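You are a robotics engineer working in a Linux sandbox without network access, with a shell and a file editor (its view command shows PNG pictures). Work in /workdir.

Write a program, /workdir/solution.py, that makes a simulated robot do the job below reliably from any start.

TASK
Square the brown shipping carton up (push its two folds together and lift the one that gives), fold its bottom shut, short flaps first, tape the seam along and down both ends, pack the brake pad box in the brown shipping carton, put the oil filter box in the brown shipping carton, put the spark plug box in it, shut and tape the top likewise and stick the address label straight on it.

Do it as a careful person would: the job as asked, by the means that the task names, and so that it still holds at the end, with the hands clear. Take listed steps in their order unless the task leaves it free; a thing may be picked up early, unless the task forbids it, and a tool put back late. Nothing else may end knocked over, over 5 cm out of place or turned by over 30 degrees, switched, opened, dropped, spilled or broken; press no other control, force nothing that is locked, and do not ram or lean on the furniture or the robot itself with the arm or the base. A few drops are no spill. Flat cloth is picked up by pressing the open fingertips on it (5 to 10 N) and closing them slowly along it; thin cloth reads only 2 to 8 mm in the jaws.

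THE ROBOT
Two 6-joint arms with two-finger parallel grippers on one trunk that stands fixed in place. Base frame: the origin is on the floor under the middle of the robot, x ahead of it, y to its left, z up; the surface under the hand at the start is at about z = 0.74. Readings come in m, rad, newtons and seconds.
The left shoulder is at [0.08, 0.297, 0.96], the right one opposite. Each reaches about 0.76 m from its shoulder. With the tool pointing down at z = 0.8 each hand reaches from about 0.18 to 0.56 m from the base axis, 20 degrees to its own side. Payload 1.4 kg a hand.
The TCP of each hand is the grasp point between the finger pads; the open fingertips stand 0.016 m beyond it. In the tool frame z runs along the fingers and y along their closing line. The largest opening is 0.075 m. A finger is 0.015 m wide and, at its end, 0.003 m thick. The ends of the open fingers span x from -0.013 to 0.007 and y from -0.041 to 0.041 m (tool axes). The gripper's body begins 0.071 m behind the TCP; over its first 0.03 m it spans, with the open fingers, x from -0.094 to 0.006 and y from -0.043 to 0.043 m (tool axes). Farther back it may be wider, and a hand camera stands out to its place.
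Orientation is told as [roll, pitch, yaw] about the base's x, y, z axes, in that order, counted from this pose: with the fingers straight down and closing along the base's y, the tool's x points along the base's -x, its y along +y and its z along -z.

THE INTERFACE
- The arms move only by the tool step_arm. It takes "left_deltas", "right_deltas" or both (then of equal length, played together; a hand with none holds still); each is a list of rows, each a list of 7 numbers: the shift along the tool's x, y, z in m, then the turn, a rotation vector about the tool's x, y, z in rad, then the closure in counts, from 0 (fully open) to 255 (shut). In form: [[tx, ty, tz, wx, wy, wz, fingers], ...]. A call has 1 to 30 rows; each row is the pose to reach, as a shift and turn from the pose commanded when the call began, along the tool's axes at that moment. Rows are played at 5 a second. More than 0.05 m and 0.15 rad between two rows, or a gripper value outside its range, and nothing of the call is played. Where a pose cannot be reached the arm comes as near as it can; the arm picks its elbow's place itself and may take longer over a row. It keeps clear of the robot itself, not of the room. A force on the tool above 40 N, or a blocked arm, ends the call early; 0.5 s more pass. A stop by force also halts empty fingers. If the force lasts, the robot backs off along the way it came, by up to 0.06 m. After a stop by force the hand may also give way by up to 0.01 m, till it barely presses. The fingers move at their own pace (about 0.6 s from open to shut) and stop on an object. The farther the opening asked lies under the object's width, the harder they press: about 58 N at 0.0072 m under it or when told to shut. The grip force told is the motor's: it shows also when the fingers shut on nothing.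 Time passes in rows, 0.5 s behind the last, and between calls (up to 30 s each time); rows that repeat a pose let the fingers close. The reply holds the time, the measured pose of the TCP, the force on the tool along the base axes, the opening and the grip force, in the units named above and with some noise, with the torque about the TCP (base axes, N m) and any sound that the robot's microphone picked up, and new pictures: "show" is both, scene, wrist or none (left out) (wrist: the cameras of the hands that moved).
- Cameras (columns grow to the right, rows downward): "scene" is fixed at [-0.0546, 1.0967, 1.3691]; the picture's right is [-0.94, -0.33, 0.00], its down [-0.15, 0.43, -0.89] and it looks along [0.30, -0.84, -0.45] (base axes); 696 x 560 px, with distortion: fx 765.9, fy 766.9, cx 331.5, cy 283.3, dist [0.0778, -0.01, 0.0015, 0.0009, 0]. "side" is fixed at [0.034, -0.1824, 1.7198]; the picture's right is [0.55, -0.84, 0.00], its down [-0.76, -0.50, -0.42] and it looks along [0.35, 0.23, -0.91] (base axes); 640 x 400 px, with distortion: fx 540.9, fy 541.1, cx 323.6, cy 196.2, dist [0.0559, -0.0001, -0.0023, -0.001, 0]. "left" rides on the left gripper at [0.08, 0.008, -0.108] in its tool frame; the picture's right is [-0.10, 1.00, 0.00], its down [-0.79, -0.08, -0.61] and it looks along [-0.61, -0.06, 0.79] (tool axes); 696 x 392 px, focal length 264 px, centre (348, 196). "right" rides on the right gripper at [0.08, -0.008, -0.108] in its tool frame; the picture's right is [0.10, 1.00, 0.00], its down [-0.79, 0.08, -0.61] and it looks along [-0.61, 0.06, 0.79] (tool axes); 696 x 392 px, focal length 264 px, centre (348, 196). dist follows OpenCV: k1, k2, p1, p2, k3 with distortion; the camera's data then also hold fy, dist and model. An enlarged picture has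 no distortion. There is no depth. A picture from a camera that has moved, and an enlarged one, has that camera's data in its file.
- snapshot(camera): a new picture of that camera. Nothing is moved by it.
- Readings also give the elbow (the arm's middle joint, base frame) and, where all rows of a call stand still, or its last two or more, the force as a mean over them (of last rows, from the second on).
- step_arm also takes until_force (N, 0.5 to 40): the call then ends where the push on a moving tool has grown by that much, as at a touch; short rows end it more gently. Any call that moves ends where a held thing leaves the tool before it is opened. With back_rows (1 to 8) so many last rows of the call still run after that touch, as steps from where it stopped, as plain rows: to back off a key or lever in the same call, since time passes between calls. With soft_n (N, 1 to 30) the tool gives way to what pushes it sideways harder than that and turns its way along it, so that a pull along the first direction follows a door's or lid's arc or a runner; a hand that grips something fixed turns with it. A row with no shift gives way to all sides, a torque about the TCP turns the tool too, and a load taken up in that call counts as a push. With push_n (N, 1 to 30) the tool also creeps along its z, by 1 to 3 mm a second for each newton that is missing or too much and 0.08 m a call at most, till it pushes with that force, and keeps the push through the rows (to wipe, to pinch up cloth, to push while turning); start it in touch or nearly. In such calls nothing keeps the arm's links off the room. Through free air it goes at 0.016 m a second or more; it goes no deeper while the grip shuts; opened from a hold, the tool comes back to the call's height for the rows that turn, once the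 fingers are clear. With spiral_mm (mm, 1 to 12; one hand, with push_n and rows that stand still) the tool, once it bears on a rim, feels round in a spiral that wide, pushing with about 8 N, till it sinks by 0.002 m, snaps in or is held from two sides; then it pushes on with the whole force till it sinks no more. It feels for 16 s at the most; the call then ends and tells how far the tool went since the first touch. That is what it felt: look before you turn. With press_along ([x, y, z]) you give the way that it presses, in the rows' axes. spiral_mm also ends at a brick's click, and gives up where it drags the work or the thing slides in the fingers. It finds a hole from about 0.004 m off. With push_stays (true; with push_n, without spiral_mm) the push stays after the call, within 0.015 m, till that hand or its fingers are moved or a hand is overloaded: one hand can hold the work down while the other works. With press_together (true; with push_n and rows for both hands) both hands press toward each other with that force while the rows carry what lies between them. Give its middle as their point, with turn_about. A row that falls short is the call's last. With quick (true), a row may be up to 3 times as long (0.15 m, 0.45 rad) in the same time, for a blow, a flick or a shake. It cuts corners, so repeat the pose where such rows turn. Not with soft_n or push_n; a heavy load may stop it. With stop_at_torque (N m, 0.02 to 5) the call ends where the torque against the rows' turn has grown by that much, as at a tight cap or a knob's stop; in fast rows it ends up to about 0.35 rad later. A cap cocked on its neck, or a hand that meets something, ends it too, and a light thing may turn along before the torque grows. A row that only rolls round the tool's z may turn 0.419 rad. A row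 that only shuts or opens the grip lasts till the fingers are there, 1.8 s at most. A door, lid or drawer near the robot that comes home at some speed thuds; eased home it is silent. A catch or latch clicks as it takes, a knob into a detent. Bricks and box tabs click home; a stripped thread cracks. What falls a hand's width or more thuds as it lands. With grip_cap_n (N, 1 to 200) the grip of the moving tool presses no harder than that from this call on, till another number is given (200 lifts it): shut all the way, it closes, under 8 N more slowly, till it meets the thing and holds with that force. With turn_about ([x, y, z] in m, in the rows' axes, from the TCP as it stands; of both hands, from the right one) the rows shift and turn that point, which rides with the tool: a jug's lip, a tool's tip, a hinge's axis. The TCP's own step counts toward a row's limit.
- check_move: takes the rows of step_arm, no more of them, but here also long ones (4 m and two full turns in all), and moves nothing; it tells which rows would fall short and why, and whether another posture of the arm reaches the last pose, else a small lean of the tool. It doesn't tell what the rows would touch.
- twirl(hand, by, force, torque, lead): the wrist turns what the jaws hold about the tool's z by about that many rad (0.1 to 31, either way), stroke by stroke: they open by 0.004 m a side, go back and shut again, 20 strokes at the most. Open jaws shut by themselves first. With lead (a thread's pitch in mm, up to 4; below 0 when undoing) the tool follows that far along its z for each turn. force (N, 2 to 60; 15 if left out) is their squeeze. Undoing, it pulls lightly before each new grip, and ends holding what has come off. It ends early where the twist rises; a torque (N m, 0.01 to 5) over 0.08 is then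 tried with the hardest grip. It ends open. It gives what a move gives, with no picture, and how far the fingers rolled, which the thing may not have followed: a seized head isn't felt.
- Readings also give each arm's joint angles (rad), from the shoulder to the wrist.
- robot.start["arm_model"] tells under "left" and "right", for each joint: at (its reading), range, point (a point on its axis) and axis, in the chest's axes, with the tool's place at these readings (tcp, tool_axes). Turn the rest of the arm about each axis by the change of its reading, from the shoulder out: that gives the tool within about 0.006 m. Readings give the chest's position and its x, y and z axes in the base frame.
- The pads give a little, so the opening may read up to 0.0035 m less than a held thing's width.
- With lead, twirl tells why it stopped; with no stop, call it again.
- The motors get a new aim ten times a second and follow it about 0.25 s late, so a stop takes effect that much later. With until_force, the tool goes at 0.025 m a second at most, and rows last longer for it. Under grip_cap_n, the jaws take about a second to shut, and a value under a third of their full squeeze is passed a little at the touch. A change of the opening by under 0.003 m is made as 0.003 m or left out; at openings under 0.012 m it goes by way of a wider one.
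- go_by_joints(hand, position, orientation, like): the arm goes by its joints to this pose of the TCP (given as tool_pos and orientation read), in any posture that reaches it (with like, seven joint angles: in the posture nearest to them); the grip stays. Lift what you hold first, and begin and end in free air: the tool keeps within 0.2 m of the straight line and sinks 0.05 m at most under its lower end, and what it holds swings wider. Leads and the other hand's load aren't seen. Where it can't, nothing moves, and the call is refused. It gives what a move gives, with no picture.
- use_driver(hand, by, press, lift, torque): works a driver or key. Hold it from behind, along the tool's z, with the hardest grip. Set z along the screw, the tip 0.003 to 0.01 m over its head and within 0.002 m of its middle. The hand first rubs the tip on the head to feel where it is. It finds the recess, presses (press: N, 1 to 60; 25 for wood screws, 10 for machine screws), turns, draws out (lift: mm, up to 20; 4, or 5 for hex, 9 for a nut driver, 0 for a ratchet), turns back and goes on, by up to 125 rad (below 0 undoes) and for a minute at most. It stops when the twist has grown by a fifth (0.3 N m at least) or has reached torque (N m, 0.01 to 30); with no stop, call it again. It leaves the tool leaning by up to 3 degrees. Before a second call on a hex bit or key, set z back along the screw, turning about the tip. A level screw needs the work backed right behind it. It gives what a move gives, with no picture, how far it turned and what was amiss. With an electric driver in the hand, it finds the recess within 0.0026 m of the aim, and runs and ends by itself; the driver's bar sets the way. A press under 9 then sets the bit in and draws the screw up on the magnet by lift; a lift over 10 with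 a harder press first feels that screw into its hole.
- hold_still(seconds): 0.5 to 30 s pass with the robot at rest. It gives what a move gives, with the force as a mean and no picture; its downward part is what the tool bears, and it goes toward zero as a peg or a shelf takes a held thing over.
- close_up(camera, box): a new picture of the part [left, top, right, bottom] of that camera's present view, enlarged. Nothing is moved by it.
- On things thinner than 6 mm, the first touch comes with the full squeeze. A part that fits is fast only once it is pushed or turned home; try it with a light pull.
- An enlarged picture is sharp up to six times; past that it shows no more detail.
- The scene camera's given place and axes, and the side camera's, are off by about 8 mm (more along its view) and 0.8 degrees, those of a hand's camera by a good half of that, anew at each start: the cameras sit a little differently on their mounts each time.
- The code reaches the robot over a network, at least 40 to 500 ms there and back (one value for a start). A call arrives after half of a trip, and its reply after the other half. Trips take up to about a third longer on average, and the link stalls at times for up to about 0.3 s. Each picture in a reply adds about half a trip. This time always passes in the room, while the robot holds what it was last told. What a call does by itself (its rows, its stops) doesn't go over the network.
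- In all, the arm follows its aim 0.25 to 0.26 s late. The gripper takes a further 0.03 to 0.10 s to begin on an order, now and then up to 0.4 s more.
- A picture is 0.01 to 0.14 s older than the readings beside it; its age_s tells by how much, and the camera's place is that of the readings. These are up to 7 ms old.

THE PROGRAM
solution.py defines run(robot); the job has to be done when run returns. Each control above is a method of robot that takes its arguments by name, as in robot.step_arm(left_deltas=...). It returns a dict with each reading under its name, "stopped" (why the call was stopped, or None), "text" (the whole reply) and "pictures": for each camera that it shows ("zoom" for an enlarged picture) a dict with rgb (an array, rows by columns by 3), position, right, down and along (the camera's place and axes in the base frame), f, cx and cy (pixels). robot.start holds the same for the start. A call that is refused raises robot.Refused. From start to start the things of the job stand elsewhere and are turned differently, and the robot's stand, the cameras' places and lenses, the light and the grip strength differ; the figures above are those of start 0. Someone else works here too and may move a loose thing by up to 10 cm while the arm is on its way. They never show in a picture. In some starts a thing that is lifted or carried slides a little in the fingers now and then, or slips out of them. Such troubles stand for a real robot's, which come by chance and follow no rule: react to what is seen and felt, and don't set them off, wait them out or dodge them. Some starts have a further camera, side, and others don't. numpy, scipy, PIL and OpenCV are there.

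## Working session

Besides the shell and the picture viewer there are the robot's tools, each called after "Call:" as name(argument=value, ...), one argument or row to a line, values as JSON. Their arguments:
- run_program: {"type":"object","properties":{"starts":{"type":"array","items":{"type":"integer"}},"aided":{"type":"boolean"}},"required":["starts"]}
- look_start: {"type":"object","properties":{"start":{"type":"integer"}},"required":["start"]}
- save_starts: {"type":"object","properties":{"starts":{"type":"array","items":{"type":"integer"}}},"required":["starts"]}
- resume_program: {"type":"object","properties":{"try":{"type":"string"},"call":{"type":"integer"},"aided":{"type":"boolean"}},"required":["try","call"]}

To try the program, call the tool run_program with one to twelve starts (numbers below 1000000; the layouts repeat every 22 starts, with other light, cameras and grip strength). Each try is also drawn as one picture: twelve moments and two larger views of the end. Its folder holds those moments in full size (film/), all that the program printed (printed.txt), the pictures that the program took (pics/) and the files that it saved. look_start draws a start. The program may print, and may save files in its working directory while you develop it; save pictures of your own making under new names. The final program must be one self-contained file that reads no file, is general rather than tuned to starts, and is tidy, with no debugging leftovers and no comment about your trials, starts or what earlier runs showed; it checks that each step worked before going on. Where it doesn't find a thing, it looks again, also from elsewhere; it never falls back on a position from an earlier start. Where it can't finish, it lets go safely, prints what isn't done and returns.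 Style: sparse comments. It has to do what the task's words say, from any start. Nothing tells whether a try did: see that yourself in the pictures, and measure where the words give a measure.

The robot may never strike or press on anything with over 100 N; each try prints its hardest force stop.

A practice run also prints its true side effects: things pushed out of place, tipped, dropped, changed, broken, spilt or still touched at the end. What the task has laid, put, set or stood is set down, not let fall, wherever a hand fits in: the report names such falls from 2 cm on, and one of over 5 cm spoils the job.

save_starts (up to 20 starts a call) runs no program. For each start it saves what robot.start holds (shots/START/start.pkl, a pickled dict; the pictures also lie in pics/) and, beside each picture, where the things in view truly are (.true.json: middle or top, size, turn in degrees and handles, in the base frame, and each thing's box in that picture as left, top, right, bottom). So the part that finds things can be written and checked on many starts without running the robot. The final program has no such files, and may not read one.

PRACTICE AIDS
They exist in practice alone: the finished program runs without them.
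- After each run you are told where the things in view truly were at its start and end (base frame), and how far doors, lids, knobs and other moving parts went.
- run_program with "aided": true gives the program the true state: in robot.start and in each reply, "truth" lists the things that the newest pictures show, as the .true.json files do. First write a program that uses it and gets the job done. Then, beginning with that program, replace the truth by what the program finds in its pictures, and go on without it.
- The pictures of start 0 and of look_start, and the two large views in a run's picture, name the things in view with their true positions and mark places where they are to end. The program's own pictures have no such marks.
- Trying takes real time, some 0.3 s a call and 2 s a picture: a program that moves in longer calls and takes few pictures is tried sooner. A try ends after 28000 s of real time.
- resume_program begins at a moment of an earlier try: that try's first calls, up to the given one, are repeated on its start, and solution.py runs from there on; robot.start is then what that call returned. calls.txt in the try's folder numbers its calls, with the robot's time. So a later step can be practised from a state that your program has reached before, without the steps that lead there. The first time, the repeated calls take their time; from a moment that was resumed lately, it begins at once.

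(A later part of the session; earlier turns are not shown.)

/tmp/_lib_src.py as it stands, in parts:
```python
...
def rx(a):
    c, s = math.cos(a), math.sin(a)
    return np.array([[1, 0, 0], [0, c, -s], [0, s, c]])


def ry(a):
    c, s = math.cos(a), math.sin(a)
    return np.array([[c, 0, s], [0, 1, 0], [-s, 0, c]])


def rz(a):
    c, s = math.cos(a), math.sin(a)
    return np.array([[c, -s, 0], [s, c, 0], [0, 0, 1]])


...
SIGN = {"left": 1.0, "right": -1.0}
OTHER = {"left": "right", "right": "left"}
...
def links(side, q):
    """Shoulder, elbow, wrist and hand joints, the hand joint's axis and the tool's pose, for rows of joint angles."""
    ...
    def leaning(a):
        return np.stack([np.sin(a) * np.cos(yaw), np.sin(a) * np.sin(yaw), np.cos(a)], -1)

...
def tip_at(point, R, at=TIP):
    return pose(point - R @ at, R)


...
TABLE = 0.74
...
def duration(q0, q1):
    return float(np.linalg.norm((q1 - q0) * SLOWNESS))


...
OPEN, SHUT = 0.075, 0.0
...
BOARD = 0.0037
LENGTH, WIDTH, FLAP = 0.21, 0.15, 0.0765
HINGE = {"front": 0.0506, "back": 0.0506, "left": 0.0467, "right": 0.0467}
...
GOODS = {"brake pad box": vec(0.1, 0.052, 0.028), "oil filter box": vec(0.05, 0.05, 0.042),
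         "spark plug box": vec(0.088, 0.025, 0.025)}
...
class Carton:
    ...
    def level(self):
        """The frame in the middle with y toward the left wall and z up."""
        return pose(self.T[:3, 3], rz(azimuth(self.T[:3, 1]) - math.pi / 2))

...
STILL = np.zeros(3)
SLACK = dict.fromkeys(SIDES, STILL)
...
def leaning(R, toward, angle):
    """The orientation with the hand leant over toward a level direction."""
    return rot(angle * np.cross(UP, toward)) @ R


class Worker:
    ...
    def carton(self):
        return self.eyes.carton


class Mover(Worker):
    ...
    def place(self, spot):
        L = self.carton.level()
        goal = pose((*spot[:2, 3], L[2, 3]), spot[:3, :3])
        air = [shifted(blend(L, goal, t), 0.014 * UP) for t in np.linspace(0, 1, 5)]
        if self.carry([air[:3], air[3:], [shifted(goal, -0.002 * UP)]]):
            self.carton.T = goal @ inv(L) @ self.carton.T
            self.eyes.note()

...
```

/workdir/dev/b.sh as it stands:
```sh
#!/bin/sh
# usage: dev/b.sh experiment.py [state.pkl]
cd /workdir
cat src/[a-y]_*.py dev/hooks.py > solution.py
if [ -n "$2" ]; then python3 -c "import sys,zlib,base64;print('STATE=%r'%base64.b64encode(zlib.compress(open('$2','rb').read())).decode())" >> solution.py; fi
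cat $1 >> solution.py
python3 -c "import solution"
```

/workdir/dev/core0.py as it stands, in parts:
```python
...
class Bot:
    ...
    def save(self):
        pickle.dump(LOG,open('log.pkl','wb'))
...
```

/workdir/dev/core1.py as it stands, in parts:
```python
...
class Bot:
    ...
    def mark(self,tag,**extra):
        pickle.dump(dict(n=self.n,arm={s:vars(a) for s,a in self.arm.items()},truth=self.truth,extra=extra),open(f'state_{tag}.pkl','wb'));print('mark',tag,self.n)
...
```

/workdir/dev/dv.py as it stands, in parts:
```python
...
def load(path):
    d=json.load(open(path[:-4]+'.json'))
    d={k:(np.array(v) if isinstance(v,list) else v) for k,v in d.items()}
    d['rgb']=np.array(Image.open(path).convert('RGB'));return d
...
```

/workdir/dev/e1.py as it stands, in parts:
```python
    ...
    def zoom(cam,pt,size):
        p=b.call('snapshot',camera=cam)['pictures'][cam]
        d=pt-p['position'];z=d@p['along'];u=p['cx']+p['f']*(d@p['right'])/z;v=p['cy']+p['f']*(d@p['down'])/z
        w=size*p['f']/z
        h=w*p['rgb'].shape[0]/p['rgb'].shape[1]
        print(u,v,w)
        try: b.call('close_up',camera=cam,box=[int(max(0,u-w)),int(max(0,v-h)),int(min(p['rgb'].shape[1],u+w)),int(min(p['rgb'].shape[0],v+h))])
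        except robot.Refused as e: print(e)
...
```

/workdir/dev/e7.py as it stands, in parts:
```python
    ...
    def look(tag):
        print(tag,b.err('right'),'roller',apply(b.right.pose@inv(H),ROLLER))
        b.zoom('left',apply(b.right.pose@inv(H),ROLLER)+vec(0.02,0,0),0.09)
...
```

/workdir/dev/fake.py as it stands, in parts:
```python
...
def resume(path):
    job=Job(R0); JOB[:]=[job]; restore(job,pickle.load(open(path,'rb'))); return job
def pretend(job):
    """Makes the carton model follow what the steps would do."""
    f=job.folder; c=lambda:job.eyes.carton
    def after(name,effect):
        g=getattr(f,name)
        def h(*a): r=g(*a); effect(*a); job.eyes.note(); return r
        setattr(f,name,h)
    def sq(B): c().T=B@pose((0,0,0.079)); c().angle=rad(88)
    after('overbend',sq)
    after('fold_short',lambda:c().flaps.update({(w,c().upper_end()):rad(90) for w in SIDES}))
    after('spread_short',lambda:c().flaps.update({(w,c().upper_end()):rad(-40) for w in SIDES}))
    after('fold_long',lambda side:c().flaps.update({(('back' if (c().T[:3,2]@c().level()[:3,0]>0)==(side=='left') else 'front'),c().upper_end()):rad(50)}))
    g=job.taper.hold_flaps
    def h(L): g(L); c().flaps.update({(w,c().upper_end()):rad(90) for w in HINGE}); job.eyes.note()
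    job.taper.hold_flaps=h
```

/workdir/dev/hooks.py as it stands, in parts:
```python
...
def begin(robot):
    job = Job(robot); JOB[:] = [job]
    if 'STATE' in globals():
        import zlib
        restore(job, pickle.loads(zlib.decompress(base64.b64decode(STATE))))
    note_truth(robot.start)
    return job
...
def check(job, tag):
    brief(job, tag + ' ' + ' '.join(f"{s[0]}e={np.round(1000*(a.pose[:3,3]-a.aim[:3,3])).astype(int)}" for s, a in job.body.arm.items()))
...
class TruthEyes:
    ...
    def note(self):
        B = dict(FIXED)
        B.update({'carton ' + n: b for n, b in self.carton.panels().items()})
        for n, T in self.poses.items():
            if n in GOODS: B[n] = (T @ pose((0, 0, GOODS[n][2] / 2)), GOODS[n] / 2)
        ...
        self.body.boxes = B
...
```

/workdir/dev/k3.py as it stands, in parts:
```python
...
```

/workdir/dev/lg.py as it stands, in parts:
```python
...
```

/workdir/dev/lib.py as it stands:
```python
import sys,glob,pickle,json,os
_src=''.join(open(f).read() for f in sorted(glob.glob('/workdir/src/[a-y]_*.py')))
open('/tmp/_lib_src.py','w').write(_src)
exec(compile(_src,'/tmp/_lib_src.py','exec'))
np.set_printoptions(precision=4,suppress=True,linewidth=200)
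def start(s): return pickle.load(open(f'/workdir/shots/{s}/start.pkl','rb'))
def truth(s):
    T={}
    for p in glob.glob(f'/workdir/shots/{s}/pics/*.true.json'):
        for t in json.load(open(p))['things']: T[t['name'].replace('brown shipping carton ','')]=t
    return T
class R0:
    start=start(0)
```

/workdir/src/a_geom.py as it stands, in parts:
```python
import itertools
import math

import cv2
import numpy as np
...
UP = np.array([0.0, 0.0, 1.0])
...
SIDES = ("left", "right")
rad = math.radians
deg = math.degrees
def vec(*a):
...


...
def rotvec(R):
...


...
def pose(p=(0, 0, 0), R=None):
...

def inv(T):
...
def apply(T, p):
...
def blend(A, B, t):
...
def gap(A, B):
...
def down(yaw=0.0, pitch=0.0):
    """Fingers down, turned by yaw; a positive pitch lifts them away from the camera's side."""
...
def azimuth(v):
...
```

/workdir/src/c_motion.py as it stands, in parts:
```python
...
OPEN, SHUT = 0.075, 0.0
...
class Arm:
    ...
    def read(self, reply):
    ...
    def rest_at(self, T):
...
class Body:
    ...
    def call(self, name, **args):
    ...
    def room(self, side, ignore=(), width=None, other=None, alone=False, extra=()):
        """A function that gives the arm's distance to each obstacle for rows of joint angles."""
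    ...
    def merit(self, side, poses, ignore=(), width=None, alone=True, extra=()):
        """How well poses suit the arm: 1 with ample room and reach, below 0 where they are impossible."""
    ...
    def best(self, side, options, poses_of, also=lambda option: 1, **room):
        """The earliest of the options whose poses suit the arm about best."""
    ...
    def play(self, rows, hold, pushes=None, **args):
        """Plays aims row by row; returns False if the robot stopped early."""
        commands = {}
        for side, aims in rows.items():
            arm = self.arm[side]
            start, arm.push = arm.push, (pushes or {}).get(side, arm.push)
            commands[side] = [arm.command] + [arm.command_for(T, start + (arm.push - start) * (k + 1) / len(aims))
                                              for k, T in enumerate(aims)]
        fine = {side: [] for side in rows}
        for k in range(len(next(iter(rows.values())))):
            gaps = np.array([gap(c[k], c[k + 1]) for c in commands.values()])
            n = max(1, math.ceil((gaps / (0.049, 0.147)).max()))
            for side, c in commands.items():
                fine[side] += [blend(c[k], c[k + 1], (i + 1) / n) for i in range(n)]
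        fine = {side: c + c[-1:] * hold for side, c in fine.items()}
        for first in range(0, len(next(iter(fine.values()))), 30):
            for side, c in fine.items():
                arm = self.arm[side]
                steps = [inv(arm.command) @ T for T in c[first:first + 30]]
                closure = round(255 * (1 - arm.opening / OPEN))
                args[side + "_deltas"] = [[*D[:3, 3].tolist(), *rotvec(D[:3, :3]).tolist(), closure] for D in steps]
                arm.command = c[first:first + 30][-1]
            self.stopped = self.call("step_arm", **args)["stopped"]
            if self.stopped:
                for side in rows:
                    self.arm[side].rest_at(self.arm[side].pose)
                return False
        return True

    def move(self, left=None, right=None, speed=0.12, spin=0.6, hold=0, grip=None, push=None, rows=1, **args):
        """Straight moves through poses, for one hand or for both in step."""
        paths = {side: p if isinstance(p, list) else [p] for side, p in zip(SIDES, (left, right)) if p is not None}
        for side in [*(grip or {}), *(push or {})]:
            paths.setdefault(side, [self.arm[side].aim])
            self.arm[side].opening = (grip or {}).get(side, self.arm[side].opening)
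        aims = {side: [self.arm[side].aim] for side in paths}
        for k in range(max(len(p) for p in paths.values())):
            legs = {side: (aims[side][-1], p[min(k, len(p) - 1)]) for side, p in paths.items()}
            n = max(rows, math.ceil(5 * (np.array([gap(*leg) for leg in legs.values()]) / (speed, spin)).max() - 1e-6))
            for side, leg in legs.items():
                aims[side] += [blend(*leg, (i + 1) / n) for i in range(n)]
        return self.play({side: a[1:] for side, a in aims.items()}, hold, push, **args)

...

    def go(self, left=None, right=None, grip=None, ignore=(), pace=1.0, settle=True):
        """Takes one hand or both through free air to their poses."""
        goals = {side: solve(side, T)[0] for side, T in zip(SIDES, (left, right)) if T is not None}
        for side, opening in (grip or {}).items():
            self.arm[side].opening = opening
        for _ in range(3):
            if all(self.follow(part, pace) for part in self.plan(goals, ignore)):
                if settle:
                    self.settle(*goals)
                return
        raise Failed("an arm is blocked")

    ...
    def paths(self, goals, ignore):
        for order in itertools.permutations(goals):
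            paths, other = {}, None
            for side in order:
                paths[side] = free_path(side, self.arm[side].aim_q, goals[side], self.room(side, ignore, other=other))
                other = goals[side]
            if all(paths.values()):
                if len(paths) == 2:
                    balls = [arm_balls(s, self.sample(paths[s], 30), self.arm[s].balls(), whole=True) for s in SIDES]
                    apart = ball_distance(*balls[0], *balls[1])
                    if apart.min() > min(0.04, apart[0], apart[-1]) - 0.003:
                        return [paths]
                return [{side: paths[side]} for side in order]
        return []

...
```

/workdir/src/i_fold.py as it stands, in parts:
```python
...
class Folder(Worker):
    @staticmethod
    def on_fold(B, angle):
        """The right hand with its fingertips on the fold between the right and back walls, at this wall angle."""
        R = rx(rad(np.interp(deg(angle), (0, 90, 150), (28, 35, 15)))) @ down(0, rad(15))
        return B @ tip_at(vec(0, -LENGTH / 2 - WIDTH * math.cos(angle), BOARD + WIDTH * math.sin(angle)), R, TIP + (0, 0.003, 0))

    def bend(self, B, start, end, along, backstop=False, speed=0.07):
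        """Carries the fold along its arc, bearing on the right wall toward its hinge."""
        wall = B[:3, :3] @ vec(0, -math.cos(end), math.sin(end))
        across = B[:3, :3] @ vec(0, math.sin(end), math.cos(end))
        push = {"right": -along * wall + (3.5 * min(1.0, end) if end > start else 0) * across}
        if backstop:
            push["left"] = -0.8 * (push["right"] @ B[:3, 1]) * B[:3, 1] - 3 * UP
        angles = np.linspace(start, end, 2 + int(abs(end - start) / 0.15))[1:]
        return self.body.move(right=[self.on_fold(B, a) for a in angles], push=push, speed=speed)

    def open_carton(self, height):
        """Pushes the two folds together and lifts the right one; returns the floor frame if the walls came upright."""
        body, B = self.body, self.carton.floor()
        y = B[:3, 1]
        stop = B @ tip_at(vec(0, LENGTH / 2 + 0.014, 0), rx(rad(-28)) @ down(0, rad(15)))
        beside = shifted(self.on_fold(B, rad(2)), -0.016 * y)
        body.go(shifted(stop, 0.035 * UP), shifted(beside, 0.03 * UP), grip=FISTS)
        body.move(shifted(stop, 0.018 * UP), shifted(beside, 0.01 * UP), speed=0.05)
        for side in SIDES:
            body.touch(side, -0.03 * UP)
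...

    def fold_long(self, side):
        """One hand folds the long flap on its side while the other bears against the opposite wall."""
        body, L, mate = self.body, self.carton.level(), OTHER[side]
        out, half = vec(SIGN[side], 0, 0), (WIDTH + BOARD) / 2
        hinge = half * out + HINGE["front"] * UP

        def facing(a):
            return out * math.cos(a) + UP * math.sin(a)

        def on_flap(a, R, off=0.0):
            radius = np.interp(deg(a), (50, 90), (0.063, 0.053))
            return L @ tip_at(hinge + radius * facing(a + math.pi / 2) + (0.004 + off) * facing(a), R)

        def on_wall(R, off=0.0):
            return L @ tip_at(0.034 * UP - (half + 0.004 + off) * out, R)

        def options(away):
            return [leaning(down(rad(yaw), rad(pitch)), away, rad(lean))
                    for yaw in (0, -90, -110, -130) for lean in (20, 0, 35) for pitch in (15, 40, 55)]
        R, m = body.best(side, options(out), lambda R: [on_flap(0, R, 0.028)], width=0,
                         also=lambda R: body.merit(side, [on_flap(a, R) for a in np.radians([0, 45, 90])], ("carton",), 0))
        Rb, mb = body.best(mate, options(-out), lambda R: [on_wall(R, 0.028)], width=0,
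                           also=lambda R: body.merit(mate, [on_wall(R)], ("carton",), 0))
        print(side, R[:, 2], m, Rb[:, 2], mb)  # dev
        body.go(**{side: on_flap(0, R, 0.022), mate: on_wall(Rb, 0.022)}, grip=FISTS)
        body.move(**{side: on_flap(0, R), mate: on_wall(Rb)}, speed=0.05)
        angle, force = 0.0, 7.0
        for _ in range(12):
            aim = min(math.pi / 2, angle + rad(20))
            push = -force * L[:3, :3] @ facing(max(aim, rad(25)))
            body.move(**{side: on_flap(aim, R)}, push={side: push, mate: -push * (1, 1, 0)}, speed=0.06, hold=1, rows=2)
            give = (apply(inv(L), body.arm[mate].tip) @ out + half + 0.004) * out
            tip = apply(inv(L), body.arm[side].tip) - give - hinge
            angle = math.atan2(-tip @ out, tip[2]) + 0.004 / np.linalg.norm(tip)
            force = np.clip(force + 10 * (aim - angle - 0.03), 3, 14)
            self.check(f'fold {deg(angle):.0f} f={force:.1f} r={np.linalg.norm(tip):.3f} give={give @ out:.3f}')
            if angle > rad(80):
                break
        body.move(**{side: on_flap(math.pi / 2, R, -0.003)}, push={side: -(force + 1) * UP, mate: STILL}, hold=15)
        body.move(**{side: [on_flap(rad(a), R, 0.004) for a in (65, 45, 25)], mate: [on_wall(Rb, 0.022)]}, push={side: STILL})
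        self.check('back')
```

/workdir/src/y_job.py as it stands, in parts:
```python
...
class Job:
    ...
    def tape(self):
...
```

Call:
resume_program(
  try="runs/042_start13",
  call=108,
  aided=true,
)

```text
start 13: the program ran to its end; ended at 277 s after 45 calls; force stops 0; side effects: order left bottom is still touched; picture: runs/043_start13/film.png
truly, at the start (base frame, m): brown shipping carton middle [0.36, -0.004, 0.742], turned -79.0 degrees; brake pad box middle [0.609, 0.14, 0.754], turned 154.0 degrees; brown shipping carton inside top [0.316, -0.013, 0.818], turned -79.0 degrees; oil filter box middle [0.461, 0.182, 0.761], turned 164.0 degrees; spark plug box middle [0.383, 0.281, 0.752], turned 52.0 degrees; address label middle [0.421, -0.406, 0.815], turned -84.0 degrees; brown shipping carton back bottom flap middle [0.3, -0.168, 0.751], turned to 0.0 degrees (shut 90.0, open 0.0); brown shipping carton back wall middle [0.387, -0.152, 0.751], turned to 178.0 degrees (shut 90.0, open 0.0); brown shipping carton right bottom flap middle [0.31, -0.197, 0.744], turned to -0.0 degrees (shut 90.0, open 0.0); brown shipping carton right wall middle [0.393, -0.181, 0.744], turned to 2.0 degrees (shut 90.0, open 0.0); brown shipping carton front bottom flap middle [0.272, -0.021, 0.742], turned to 0.0 degrees (shut 90.0, open 0.0); brown shipping carton left bottom flap middle [0.271, 0.009, 0.748], turned to 0.0 degrees (shut 90.0, open 0.0); brown shipping carton left wall middle [0.354, 0.025, 0.748], turned to 2.0 degrees (shut 90.0, open 0.0); brown shipping carton back top flap middle [0.475, -0.135, 0.751], turned to 0.0 degrees (shut 90.0, open 0.0); brown shipping carton left top flap middle [0.437, 0.041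, 0.748], turned to 0.0 degrees (shut 90.0, open 0.0); brown shipping carton right top flap middle [0.477, -0.165, 0.744], turned to -0.0 degrees (shut 90.0, open 0.0)
truly, at the end (base frame, m): brown shipping carton middle [0.509, 0.038, 0.867], turned -93.0 degrees; brake pad box middle [0.484, 0.371, 0.754], turned -91.0 degrees; brown shipping carton inside top [0.586, 0.033, 0.911], turned -93.0 degrees; oil filter box middle [0.34, 0.366, 0.761], turned -91.0 degrees; spark plug box middle [0.542, 0.227, 0.752], turned -55.0 degrees; address label middle [0.421, -0.406, 0.815], turned -84.0 degrees; brown shipping carton left bottom flap middle [0.589, 0.101, 0.899], turned to 111.2 degrees (shut 90.0, open 0.0); brown shipping carton left wall middle [0.592, 0.137, 0.866], turned to 87.4 degrees (shut 90.0, open 0.0); brown shipping carton front bottom flap middle [0.51, 0.038, 0.955], turned to 1.3 degrees (shut 90.0, open 0.0); brown shipping carton back bottom flap middle [0.633, 0.024, 0.941], turned to 51.7 degrees (shut 90.0, open 0.0); brown shipping carton back wall middle [0.662, 0.022, 0.867], turned to 92.6 degrees (shut 90.0, open 0.0); brown shipping carton right bottom flap middle [0.584, -0.039, 0.913], turned to 90.0 degrees (shut 90.0, open 0.0); brown shipping carton left top flap middle [0.592, 0.136, 0.782], turned to 0.3 degrees (shut 90.0, open 0.0); brown shipping carton front top flap middle [0.509, 0.038, 0.778], turned to -0.7 degrees (shut 90.0, open 0.0); brown shipping carton right wall middle [0.58, -0.077, 0.867], turned to 87.4 degrees (shut 90.0, open 0.0); brown shipping carton back top flap middle [0.662, 0.022, 0.778], turned to 1.3 degrees (shut 90.0, open 0.0)
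truly, parts that move: brown shipping carton back bottom flap turns from 90 (shut) to 0 (open) degrees: 0 at the start, 0 to 90.3 on the way, 51.7 at the end; brown shipping carton back wall turns from 90 (shut) to 0 (open) degrees: 178 at the start, 85.6 to 178 on the way, 92.6 at the end; brown shipping carton right bottom flap turns from 90 (shut) to 0 (open) degrees: -0 at the start, -0 to 152.2 on the way, 90 at the end; brown shipping carton right wall turns from 90 (shut) to 0 (open) degrees: 2 at the start, 2 to 94.4 on the way, 87.4 at the end; brown shipping carton front bottom flap turns from 90 (shut) to 0 (open) degrees: 0 at the start, 0 to 3.8 on the way, 1.3 at the end; brown shipping carton left bottom flap turns from 90 (shut) to 0 (open) degrees: 0 at the start, 0 to 151.9 on the way, 111.2 at the end; brown shipping carton left wall turns from 90 (shut) to 0 (open) degrees: 2 at the start, 2 to 94.4 on the way, 87.4 at the end; brown shipping carton back top flap turns from 90 (shut) to 0 (open) degrees: 0 at the start, 0 to 4.4 on the way, 1.3 at the end
-1  2 -3]: th=88 lb=90 rb=90 c=[380  25 866] yaw=-4 turn=90 tilt=0 FL=[-1 -1 -2] FR=[-1  1 -2]
MARK short 119 t 219.0
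{'left': ((34, 25), 0.992), 'right': ((34, 45), 1.0)}
#123 pinched le=[-2 -5  2] re=[1 6 0]: th=88 lb=90 rb=90 c=[380  27 867] yaw=-5 turn=90 tilt=-0 FL=[ 6  3 -1] FR=[ 0 -3 -3]
#125 carried -0.001 le=[ 0 -1  3] re=[ 2  2 -4]: th=87 lb=90 rb=90 c=[411   0 877] yaw=21 turn=90 tilt=0 FL=[2 4 0] FR=[-3 -5 -1]
#126 carried -0.001 le=[0 0 0] re=[ 1  2 -4]: th=88 lb=90 rb=90 c=[443 -27 875] yaw=46 turn=88 tilt=0 FL=[-8  9 -2] FR=[-5 -3  0]
#127 carried -0.001 le=[2 2 4] re=[0 2 2]: th=90 lb=90 rb=90 c=[443 -25 866] yaw=45 turn=90 tilt=-0 FL=[-6  6  6] FR=[ 4 -4  4]
#129 released le=[3 1 4] re=[ 5  0 -1]: th=90 lb=90 rb=90 c=[443 -26 866] yaw=45 turn=90 tilt=-0 FL=[ 3 -3 -1] FR=[-10   1   0]
left [-0.4594 -0.7698 -0.4432] 0.96 [ 0.866  0.    -0.5  ] 0.998
#136 fold 20 f=6.6 r=0.058 give=0.003 le=[ 0  5 -5] re=[ 3  1 -1]: th=90 bb=12 lb=90 rb=90 c=[443 -26 867] yaw=45 turn=90 tilt=-0 FL=[10  4  3] FR=[-8 -7 -1]
#137 fold 24 f=9.2 r=0.058 give=0.002 le=[14 13  4] re=[ 3  0 -3]: th=87 bb=14 lb=90 rb=90 c=[444 -29 866] yaw=45 turn=90 tilt=0 FL=[10  5  5] FR=[-7 -8  0]
#138 fold 36 f=10.3 r=0.059 give=0.002 le=[8 7 2] re=[ 3  0 -3]: th=88 bb=32 lb=90 rb=90 c=[444 -29 866] yaw=45 turn=90 tilt=0 FL=[10  5  6] FR=[-7 -8  0]
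#139 fold 72 f=7.2 r=0.083 give=0.008 le=[-22  -6  -8] re=[8 3 4]: th=87 bt=4 bb=80 lb=90 rb=90 c=[450 -25 866] yaw=46 turn=90 tilt=-0 FL=[0 0 6] FR=[-4 -5  0]
#140 fold 85 f=7.8 r=0.082 give=0.010 le=[-17  -7   7] re=[10  4  7]: th=87 bb=90 lb=90 rb=90 c=[470 -25 866] yaw=52 turn=90 tilt=-0 FL=[-1  1 13] FR=[-2 -2  0]
#142 back le=[ 4 -1  3] re=[1 3 2]: th=87 bb=51 lb=90 rb=90 c=[500 -10 866] yaw=48 turn=90 tilt=-0 FL=[-4  1  0] FR=[ 3  3 -1]
right [ 0.5736  0.     -0.8192] 1.0 [-0.4594 -0.7698 -0.4432] 0.96
#148 fold 50 f=3.0 r=0.090 give=0.030 le=[-15 -26   6] re=[11 13  0]: th=87 bb=55 lb=109 rb=90 c=[556  -3 866] yaw=-5 turn=90 tilt=0 FL=[4 0 2] FR=[-7 -3 -3]
#149 fold 78 f=3.0 r=0.066 give=0.013 le=[ -3 -14   5] re=[-6  1 -6]: th=87 fb=4 bb=54 lb=110 rb=90 c=[568   4 866] yaw=-2 turn=90 tilt=0 FL=[ 5 -2  2] FR=[-8 -4 -1]
#150 fold 100 f=3.0 r=0.051 give=0.009 le=[  0 -12   5] re=[-13  -4  -8]: th=87 fb=4 bb=54 lb=110 rb=90 c=[570   6 866] yaw=-1 turn=90 tilt=0 FL=[ 2 -3  2] FR=[0 0 5]
#152 back le=[ 4 -3  3] re=[0 0 7]: th=87 bb=52 lb=111 rb=90 c=[586  30 867] yaw=-3 turn=90 tilt=-0 FL=[-8  0  3] FR=[3 3 2]
MARK shut 153 t 276.5
```

```bash
cd /workdir; grep -h "STOP" runs/*/printed.txt | sed 's/STOP [0-9]*//' | sort | uniq -c | sort -rn | head; grep -l "left the\|held" runs/*/printed.txt | head -30 | tr '\n' ' '; cd dev; python3 lg.py ../runs/043_start13 139 149 left right carton | cut -c1-260; python3 - <<'E'
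import pickle,glob
for f in sorted(glob.glob('/workdir/runs/*/log.pkl')):
    try: L=pickle.load(open(f,'rb'))
    except Exception as e: continue
    for l in L:
        s=l['r'].get('stopped') if isinstance(l,dict) and 'r' in l else None
        if s and ('held' in s or 'left the' in s): print(f.split('/')[-2],l.get('n'),s[:200],l['r'].get('left_grip_width'),l['r'].get('right_grip_width'))
E
```

```text
      4    stopped in row 8 (right hand): the force on the tool changed by as much as was asked; the 
      2    stopped in row 6 (left hand): the force on the tool changed by as much as was asked; the c
      2    stopped in row 5 (right hand): the held thing left the tool; the commanded pose is now the
      1    stopped in row 8 (right hand): the force on the tool passed its limit at 41 N (the reading
      1    stopped in row 7 (right hand): the held thing left the tool; the commanded pose is now the
      1    stopped in row 7 (left hand): the held thing left the tool; the commanded pose is now the 
      1    stopped in row 3 (left hand): the force on the tool changed by as much as was asked; the c
      1    stopped in row 2 (left hand): the force on the tool passed its limit at 57 N (the readings
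      1    stopped in row 2 (left hand): the force on the tool passed its limit at 50 N (the readings
      1    stopped in row 2 (left hand): the force on the tool passed its limit at 43 N (the readings
runs/016_start13/printed.txt runs/016_start7/printed.txt runs/020_start13/printed.txt runs/021_start13/printed.txt runs/028_start13/printed.txt runs/029_start13/printed.txt runs/031_start13/printed.txt runs/038_start13/printed.txt runs/042_start13/printed.txt 139 step t=252.9 n=3 | l tip=[ 0.44  -0.011  0.946] e=[-22  -6  -8] F=[0 0 6] w=0.0 | r tip=[ 0.394 -0.079  0.905] e=[8 3 4] F=[-4 -5  0] w=0.0 | brown shi [0.394, -0.078, 0.866] y-44.0 t90  
140 step t=254.4 n=4 | l tip=[ 0.442 -0.016  0.928] e=[-17  -7   7] F=[-1  1 13] w=0.0 | r tip=[ 0.396 -0.078  0.908] e=[10  4  7] F=[-2 -2  0] w=0.0 | brown shi [0.42, -0.083, 0.866] y-38.0 t90  
141 step t=258.3 n=16 | l tip=[ 0.442 -0.016  0.927] e=[-17  -7   9] F=[-5  2 16] w=0.0 | r tip=[ 0.396 -0.078  0.908] e=[10  4  7] F=[-2 -2  0] w=0.0 | brown shi [0.42, -0.083, 0.866] y-38.0 t90  
142 step t=260.1 n=5 | l tip=[0.488 0.014 0.981] e=[ 4 -1  3] F=[-4  1  0] w=0.0 | r tip=[ 0.372 -0.095  0.902] e=[1 3 2] F=[ 3  3 -1] w=0.0 | brown shi [0.447, -0.065, 0.866] y-42.0 t90  
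143 snap t=None n=0 | brown shi [0.446, -0.065, 0.866] y-42.0 t90  
144 step t=262.9 n=8 | l tip=[0.567 0.066 0.907] e=[ 0 -1  7] F=[-8  1  1] w=0.0 | r tip=[ 0.436 -0.084  0.977] e=[ 4  3 -3] F=[-5 -3 -3] w=0.0 | brown shi [0.506, 0.039, 0.866] y-90.0 t90  
145 step t=264.0 n=2 | l tip=[0.57  0.067 0.907] e=[ 2 -1  6] F=[-8  2  2] w=0.0 | r tip=[ 0.434 -0.085  0.975] e=[ 2  2 -4] F=[5 3 2] w=0.0 | brown shi [0.507, 0.04, 0.866] y-90.0 t90  
146 step t=265.1 n=2 | l tip=[0.57  0.067 0.902] e=[ 2 -1  2] F=[-4  0  5] w=0.0 | r tip=[ 0.43  -0.088  0.98 ] e=[-2 -2  0] F=[4 2 1] w=0.0 | brown shi [0.509, 0.041, 0.866] y-91.0 t90  
147 step t=266.5 n=3 | l tip=[0.563 0.054 0.904] e=[10  4  4] F=[7 1 2] w=0.0 | r tip=[ 0.445 -0.072  0.979] e=[-1 -2 -1] F=[-4 -4 -2] w=0.0 | brown shi [0.501, 0.031, 0.866] y-91.0 t90  
148 step t=267.8 n=3 | l tip=[0.537 0.025 0.907] e=[-15 -26   6] F=[4 0 2] w=0.0 | r tip=[ 0.471 -0.04   0.978] e=[11 13  0] F=[-7 -3 -3] w=0.0 | brown shi [0.48, 0.007, 0.866] y-95.0 t90  
149 step t=269.7 n=6 | l tip=[0.55  0.036 0.906] e=[ -3 -14   5] F=[ 5 -2  2] w=0.0 | r tip=[ 0.478 -0.027  0.935] e=[-6  1 -6] F=[-8 -4 -1] w=0.0 | brown shi [0.491, 0.01, 0.866] y-92.0 t90  
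016_start13 15 stopped in row 5 (right hand): the held thing left the tool; the commanded pose is now the measured one 0.0 0.0357
016_start13 19 stopped in row 11 (right hand): the held thing left the tool; the commanded pose is now the measured one 0.0 0.0353
016_start7 19 stopped in row 5 (right hand): the held thing left the tool; the commanded pose is now the measured one 0.0 0.035
028_start13 134 stopped in row 7 (right hand): the held thing left the tool; the commanded pose is now the measured one 0.0745 0.0
038_start13 60 stopped in row 7 (left hand): the held thing left the tool; the commanded pose is now the measured one 0.0 0.0
```

```bash
cd /workdir; python3 - <<'E'
s=open('src/i_fold.py').read()
a=s.index('    def fold_long')
new='''    def fold_long(self, side):
        """One hand's open fingers fold the long flap on its side while the other's bear against the opposite wall."""
        body, L, mate = self.body, self.carton.level(), OTHER[side]
        out, half, span = vec(SIGN[side], 0, 0), (WIDTH + BOARD) / 2, 0.06
        hinge = half * out + HINGE["front"] * UP

        def facing(a):
            return out * math.cos(a) + UP * math.sin(a)

        def on_flap(a, R, off=0.0, radius=0.06):
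            return L @ tip_at(hinge + radius * facing(a + math.pi / 2) + (0.006 + off) * facing(a), R)

        def on_wall(R, off=0.0):
            return L @ tip_at(0.034 * UP - (half + 0.006 + off) * out, R)

        def options(away):
            return [down(azimuth(-away), rad(pitch)) for pitch in (45, 38, 52, 30, 60, 68)]
        R, m = body.best(side, options(out), lambda R: [on_flap(0, R, 0.028)], width=span,
                         also=lambda R: body.merit(side, [on_flap(a, R) for a in np.radians([0, 45, 90])], ("carton",), span))
        Rb, mb = body.best(mate, options(-out), lambda R: [on_wall(R, 0.028)], width=span,
                           also=lambda R: body.merit(mate, [on_wall(R)], ("carton",), span))
        print(side, R[:, 2], m, Rb[:, 2], mb)  # dev
        body.go(**{side: on_flap(0, R, 0.025), mate: on_wall(Rb, 0.025)}, grip=dict.fromkeys(SIDES, span))
        body.move(**{side: on_flap(0, R), mate: on_wall(Rb)}, speed=0.05)
        angle, force = 0.0, 7.0
        for _ in range(9):
            aim = angle + rad(18)
            push = -force * L[:3, :3] @ facing(max(aim, rad(25)))
            body.move(**{side: on_flap(aim, R)}, push={side: push, mate: -push * (1, 1, 0)}, speed=0.06, hold=1, rows=2)
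            give = (apply(inv(L), body.arm[mate].tip) @ out + half + 0.006) * out
            tip = (apply(inv(L), body.arm[side].tip) - give - hinge) * (1, 0, 1)
            radius = np.linalg.norm(tip)
            angle = math.atan2(-tip @ out, tip[2]) + 0.006 / radius
            force = np.clip(force + 8 * (aim - angle - 0.05), 3, 14)
            self.check(f'fold {deg(angle):.0f} f={force:.1f} r={radius:.3f} give={give @ out:.3f}')
            if angle > rad(58) or radius < 0.04:
                break
        L = L @ pose(give)
        if radius > 0.04 and angle > rad(58):
            radius = min(radius, 0.068)
            body.move(**{side: on_flap(math.pi / 2, R, 0, radius)}, push={side: -max(8, force) * UP, mate: STILL}, speed=0.05, hold=15)
            self.check('flat')
            angle = math.pi / 2
        back = [on_flap(a, R, 0.002, radius) for a in np.linspace(angle, angle / 2, 4)]
        body.move(**{side: back, mate: on_wall(Rb, 0.005)}, push=SLACK, speed=0.06)
        body.move(**{side: on_flap(angle / 2, R, 0.045, radius), mate: on_wall(Rb, 0.04)})
        self.check('back')
'''
open('src/i_fold.py','w').write(s[:a]+new)
s=open('src/c_motion.py').read()
a=s.index('    @staticmethod\n    def sample')
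new='''    @staticmethod
    def sample(path, shares):
        time = np.cumsum([0] + [duration(a, b) + 1e-6 for a, b in zip(path, path[1:])])
        return np.stack([np.interp(shares * time[-1], time, column) for column in np.array(path).T], 1)

    def follow(self, paths, ignore):
        """Plays joint paths, the slower the nearer they pass by something."""
        shares, rows = np.linspace(0, 1, 41), np.zeros(40)
        for side, path in paths.items():
            Q = self.sample(path, shares)
            pace = np.clip(ndimage.minimum_filter1d(self.room(side, ignore, alone=True)(Q).min(1), 5)[1:] / 0.06, 0.3, 1)
            steps = np.array([gap(A, B) for A, B in itertools.pairwise(links(side, Q)[-1])])
            rows = np.maximum(rows, (steps / (0.044, 0.13)).max(1) / pace + 1e-6)
            self.arm[side].trim = np.zeros(6)
        at = np.interp(np.linspace(0, rows.sum(), math.ceil(rows.sum()) + 1)[1:], np.r_[0, rows.cumsum()], shares)
        return self.play({side: list(links(side, self.sample(path, at))[-1]) for side, path in paths.items()},
                         1, {side: np.zeros(3) for side in paths})
'''
s=s[:a]+new
s=s.replace("self.sample(paths[s], 30)","self.sample(paths[s], np.linspace(0, 1, 30))").replace("ignore=(), pace=1.0, settle","ignore=(), settle").replace("self.follow(part, pace)","self.follow(part, ignore)")
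old=s[s.index("        for first in range(0, len(next(iter(fine"):s.index("    def move(")]
new='''        while any(fine.values()):
            done = min(30, *map(len, fine.values()))
            for side, c in fine.items():
                arm = self.arm[side]
                closure = round(255 * (1 - arm.opening / OPEN))
                args[side + "_deltas"] = [[*D[:3, 3].tolist(), *rotvec(D[:3, :3]).tolist(), closure] for D in inv(arm.command) @ c[:done]]
                arm.command = c[done - 1]
            self.stopped = self.call("step_arm", **args)["stopped"]
            if self.stopped and "left the tool" in self.stopped and not any(len(self.arm[side].carried) for side in rows):
                # Open fingers that come off a surface count as having lost it; the rest of the rows still apply.
                row = int(re.search(r"row (\\d+)", self.stopped)[1]) - 1
                for side, c in fine.items():
                    arm = self.arm[side]
                    arm.command = arm.pose
                    fine[side] = [blend(arm.pose, c[row], t) for t in (0.25, 0.5, 0.75)] + c[row:]
            elif self.stopped:
                for side in rows:
                    self.arm[side].rest_at(self.arm[side].pose)
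                return False
            else:
                fine = {side: c[done:] for side, c in fine.items()}
        return True

'''
s=s.replace(old,new)
open('src/c_motion.py','w').write(s)
s=open('src/a_geom.py').read().replace("import math\n","import math\nimport re\n"); open('src/a_geom.py','w').write(s)
E
cat > dev/y4.py <<'E'
def run(robot):
    job = begin(robot); body = job.body
    try:
        job.eyes.look()
        job.mover.place(job.tape_spot); job.eyes.look(); job.mark('placed')
        for side in SIDES:
            job.folder.fold_long(side); job.eyes.look()
        job.mark('shut')
        c = job.eyes.carton
        if min(c.flaps[w, 'bottom'] for w in ('front', 'back')) < 0.5: return
        job.tape(); job.mark('taped')
        L = job.eyes.carton.level()
        zoom(job, 'scene', apply(L, (0, 0.05, 0.03)), 0.16)
        body.go(right=pose(apply(L, (-0.12, -0.26, 0.1)), down(rad(55 + 55), 0.2))); job.eyes.look('right')
    finally: save()
E
cd dev; python3 k3.py 13 2>&1 | grep -v "width\|set down" | tail -32; cd ..; sh dev/b.sh dev/y4.py runs/043_start13/state_short.pkl
```

```text
===== 13
tape spot [ 0.44 -0.03  0.74] 48.00000000000001 0.775
station [ 0.4144 -0.6714  0.74  ] 25.0 0.59
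plan 1.439734935760498
shift gun 0.996
brake pad box 0.5873179849375815 left [0.49 0.37 0.74]
oil filter box 0.6 left [0.34 0.37 0.74]
spark plug box 0.599 left [0.58 0.25 0.74]
turn by 85.41633763895341 0.5127338536992546
{'left': ((40, 62), np.float64(0.5127338536992546)), 'right': ((40, 62), np.float64(0.6860655090807279))}
Traceback (most recent call last):
  File "/workdir/dev/k3.py", line 5, in <module>
    job.taper.shift_gun(job.gun_station); job.make_room(); job.body.rest(); job.square(); job.turn_over(0.127); job.shut(); job.tape()
                                                                                                                ~~~~~~~~^^
  File "/tmp/_lib_src.py", line 1530, in shut
    self.folder.fold_short(deepest)
    ~~~~~~~~~~~~~~~~~~~~~~^^^^^^^^^
  File "/workdir/dev/fake.py", line 35, in h
    def h(*a): r=g(*a); effect(*a); job.eyes.note(); return r
                        ~~~~~~^^^^
TypeError: pretend.<locals>.<lambda>() takes 0 positional arguments but 1 was given
```

```bash
cd /workdir/dev; sed -i "s/after('fold_short',lambda:/after('fold_short',lambda *a:/" fake.py; python3 k3.py 13 2>&1 | grep -v "width\|set down\|^{" | tail -22; cd ..; sh dev/b.sh dev/y4.py runs/043_start13/state_short.pkl
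```

```text
shift gun 0.996
brake pad box 0.5873179849375815 left [0.49 0.37 0.74]
oil filter box 0.6 left [0.34 0.37 0.74]
spark plug box 0.599 left [0.58 0.25 0.74]
turn by 85.41633763895341 0.5127338536992546
left [-0.5   -0.    -0.866] -3.577901157640562 [ 0.7071  0.     -0.7071] 1.0
  !! unreachable left [0.4581 0.0833 0.9567] -0.45
right [ 0.7071  0.     -0.7071] 1.0 [-0.5    0.    -0.866] -2.5249906214298634
anchor 0.996 [-0.7647 -0.4415 -0.4695]
turn by 90.0 0.596528868492679
turn by 90.0 0.5289596845064642
brake pad box 1.0
oil filter box 1.0
spark plug box 0.8295842040153095
left [-0.5   -0.    -0.866] -2.5677455310642645 [ 0.7071  0.     -0.7071] 1.0
  !! unreachable left [0.4804 0.0738 0.9019] -0.34
right [ 0.7071  0.     -0.7071] 1.0 [-0.5    0.    -0.866] -1.8149466824053648
anchor 1.0 [-0.7647 -0.4415 -0.4695]
shift gun 0.996
label 46.0 0.996 38.0 1.0
press 1.0
clock [831.3999999999996] 10.306023836135864
```

```bash
cd /workdir/dev; cat > k4.py <<'E'
from fake import *
job=resume('/workdir/runs/043_start13/state_short.pkl'); m=job.mover; body=job.body; c=job.eyes.carton
for n in GOODS: job.eyes.poses.pop(n)
half=(WIDTH+BOARD)/2
for x,y in ((0.42,-0.03),(0.48,-0.03),(0.42,-0.1),(0.48,-0.1)):
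 for yaw in (48,70,90,105):
  o=[]
  for h in (0.127,0.054):
    L=pose((x,y,TABLE+h),rz(rad(yaw))); c.T=L@pose(R=ry(math.pi/2)); job.eyes.note()
    for side in SIDES:
      out=vec(SIGN[side],0,0)
      for what,z,psis in (('flap',0.11,(0,10,-10,20,-20)),('wall',0.03,(0,15,-15,30,-30,45,-45))):
        opts=[(psi,flip,p) for psi in psis for flip in (0,1) for p in (45,30,60,75,20)]
        def P(op,off): 
            psi,flip,p=op; R=rx(rad(psi))@down(azimuth(-out)+flip*math.pi,rad(p)*(1-2*flip)); return L@tip_at((half+0.006+off)*out+z*UP,R)
        op,me=body.best(side,opts,lambda op:[P(op,0.028)],width=0.06,also=lambda op:min(0.6,body.merit(side,[P(op,0),P(op,-0.06 if what=='flap' else 0)],('carton',),0.06)))
        o.append(f"{side[0]}{what[0]} {me:.1f}"+(str(op).replace(' ','') if side=='left' else ''))
  print(x,y,yaw,' '.join(o))
E
python3 k4.py
```

```text
0.42 -0.03 48 lf 0.4(-20,0,20) lw 0.5(-15,1,20) rf 0.6 rw 0.6 lf 0.5(-20,1,20) lw 0.5(-15,1,30) rf 0.6 rw 0.6
0.42 -0.03 70 lf 0.6(-10,0,45) lw 0.6(0,0,45) rf 0.6 rw 0.6 lf 0.6(0,0,30) lw 0.6(0,0,45) rf 0.6 rw 0.6
0.42 -0.03 90 lf 0.6(0,0,45) lw 0.6(0,0,45) rf 0.6 rw 0.6 lf 0.6(0,0,45) lw 0.6(0,0,45) rf 0.6 rw 0.6
0.42 -0.03 105 lf 0.6(0,0,45) lw 0.6(0,0,45) rf 0.6 rw 0.6 lf 0.6(0,0,45) lw 0.6(0,0,45) rf 0.6 rw 0.6
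0.48 -0.03 48 lf -1.7(-20,0,20) lw 0.4(-30,1,20) rf 0.6 rw 0.6 lf 0.3(-20,0,20) lw 0.4(-30,1,20) rf 0.6 rw 0.6
0.48 -0.03 70 lf 0.5(-20,0,45) lw 0.6(-15,0,45) rf 0.6 rw 0.6 lf 0.6(-10,0,45) lw 0.6(-15,0,45) rf 0.6 rw 0.6
0.48 -0.03 90 lf 0.6(0,0,45) lw 0.6(0,0,45) rf 0.6 rw 0.6 lf 0.6(0,0,45) lw 0.6(0,0,45) rf 0.6 rw 0.6
0.48 -0.03 105 lf 0.6(0,0,45) lw 0.6(0,0,45) rf 0.5 rw 0.6 lf 0.6(0,0,45) lw 0.6(0,0,45) rf 0.6 rw 0.6
0.42 -0.1 48 lf 0.1(-20,0,20) lw 0.5(-30,1,30) rf 0.6 rw 0.6 lf 0.5(-20,0,30) lw 0.5(-15,1,20) rf 0.6 rw 0.6
0.42 -0.1 70 lf 0.6(-10,0,45) lw 0.6(0,0,45) rf 0.6 rw 0.6 lf 0.6(0,0,45) lw 0.6(0,0,45) rf 0.6 rw 0.6
0.42 -0.1 90 lf 0.6(0,0,45) lw 0.6(0,0,45) rf 0.6 rw 0.6 lf 0.6(0,0,45) lw 0.6(0,0,45) rf 0.6 rw 0.6
0.42 -0.1 105 lf 0.6(0,0,45) lw 0.6(0,0,45) rf 0.6 rw 0.6 lf 0.6(0,0,45) lw 0.6(0,0,45) rf 0.6 rw 0.6
0.48 -0.1 48 lf -2.5(-20,0,20) lw 0.1(-45,1,30) rf 0.6 rw 0.6 lf -1.4(-20,0,20) lw 0.4(-30,1,20) rf 0.6 rw 0.6
0.48 -0.1 70 lf 0.5(-20,0,45) lw 0.6(-15,0,45) rf 0.6 rw 0.6 lf 0.5(-10,0,45) lw 0.6(-15,0,45) rf 0.6 rw 0.6
0.48 -0.1 90 lf 0.6(0,0,60) lw 0.6(0,0,45) rf 0.6 rw 0.6 lf 0.6(0,0,45) lw 0.6(0,0,45) rf 0.6 rw 0.6
0.48 -0.1 105 lf 0.6(0,0,45) lw 0.6(0,0,45) rf 0.5 rw 0.5 lf 0.6(0,0,45) lw 0.6(0,0,45) rf 0.6 rw 0.6
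```

```bash
cd /workdir; python3 - <<'E'
s=open('src/i_fold.py').read()
s=s.replace('''"""One hand's open fingers fold the long flap on its side while the other's bear against the opposite wall."""''','''"""One hand folds the long flap on its side, the other backs the opposite wall; spread fingers keep the carton from turning."""''')
s=s.replace("(WIDTH + BOARD) / 2, 0.06\n",'(WIDTH + BOARD) / 2, {"left": SHUT, "right": 0.06}\n')
a=s.index("        def options(away):"); b=s.index("        body.move(**{side: on_flap(0, R), mate")
s=s[:a]+'''        def posture(hand, near, touching):
            options = [down(0, rad(pitch)) for pitch in (45, 38, 52, 30, 60)] if hand == "right" else [
                leaning(down(rad(yaw), rad(pitch)), vec(1, 0, 0), rad(lean))
                for yaw in (0, -110, -90, -130) for pitch in (40, 15, 55) for lean in (20, 0, 35)]
            return body.best(hand, options, lambda R: [near(R)], width=span[hand],
                             also=lambda R: min(0.7, body.merit(hand, touching(R), ("carton",), span[hand])))[0]
        R = posture(side, lambda R: on_flap(0, R, 0.028), lambda R: [on_flap(a, R) for a in np.radians([0, 45, 90])])
        Rb = posture(mate, lambda R: on_wall(R, 0.028), lambda R: [on_wall(R)])
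        print(side, R[:, 2], Rb[:, 2])  # dev
        body.go(**{side: on_flap(0, R, 0.025), mate: on_wall(Rb, 0.025)}, grip=span)
'''+s[b:]
open('src/i_fold.py','w').write(s)
E
cd dev; python3 k3.py 13 2>&1 | grep -v "width\|set down\|^{" | tail -16; cd ..; sh dev/b.sh dev/y4.py runs/043_start13/state_short.pkl
```

```text
turn by 85.41633763895341 0.5127338536992546
left [-0.4686 -0.604  -0.6447] [ 0.7071  0.     -0.7071]
right [ 0.7071  0.     -0.7071] [-0.4686 -0.604  -0.6447]
anchor 0.996 [-0.7647 -0.4415 -0.4695]
turn by 90.0 0.596528868492679
turn by 90.0 0.5289596845064642
brake pad box 1.0
oil filter box 1.0
spark plug box 0.8295842040153095
left [-0.4686 -0.604  -0.6447] [ 0.7071  0.     -0.7071]
right [ 0.7071  0.     -0.7071] [-0.4686 -0.604  -0.6447]
anchor 1.0 [-0.7647 -0.4415 -0.4695]
shift gun 0.996
label 46.0 0.996 38.0 1.0
press 1.0
clock [822.5999999999997] 9.567798376083374
```

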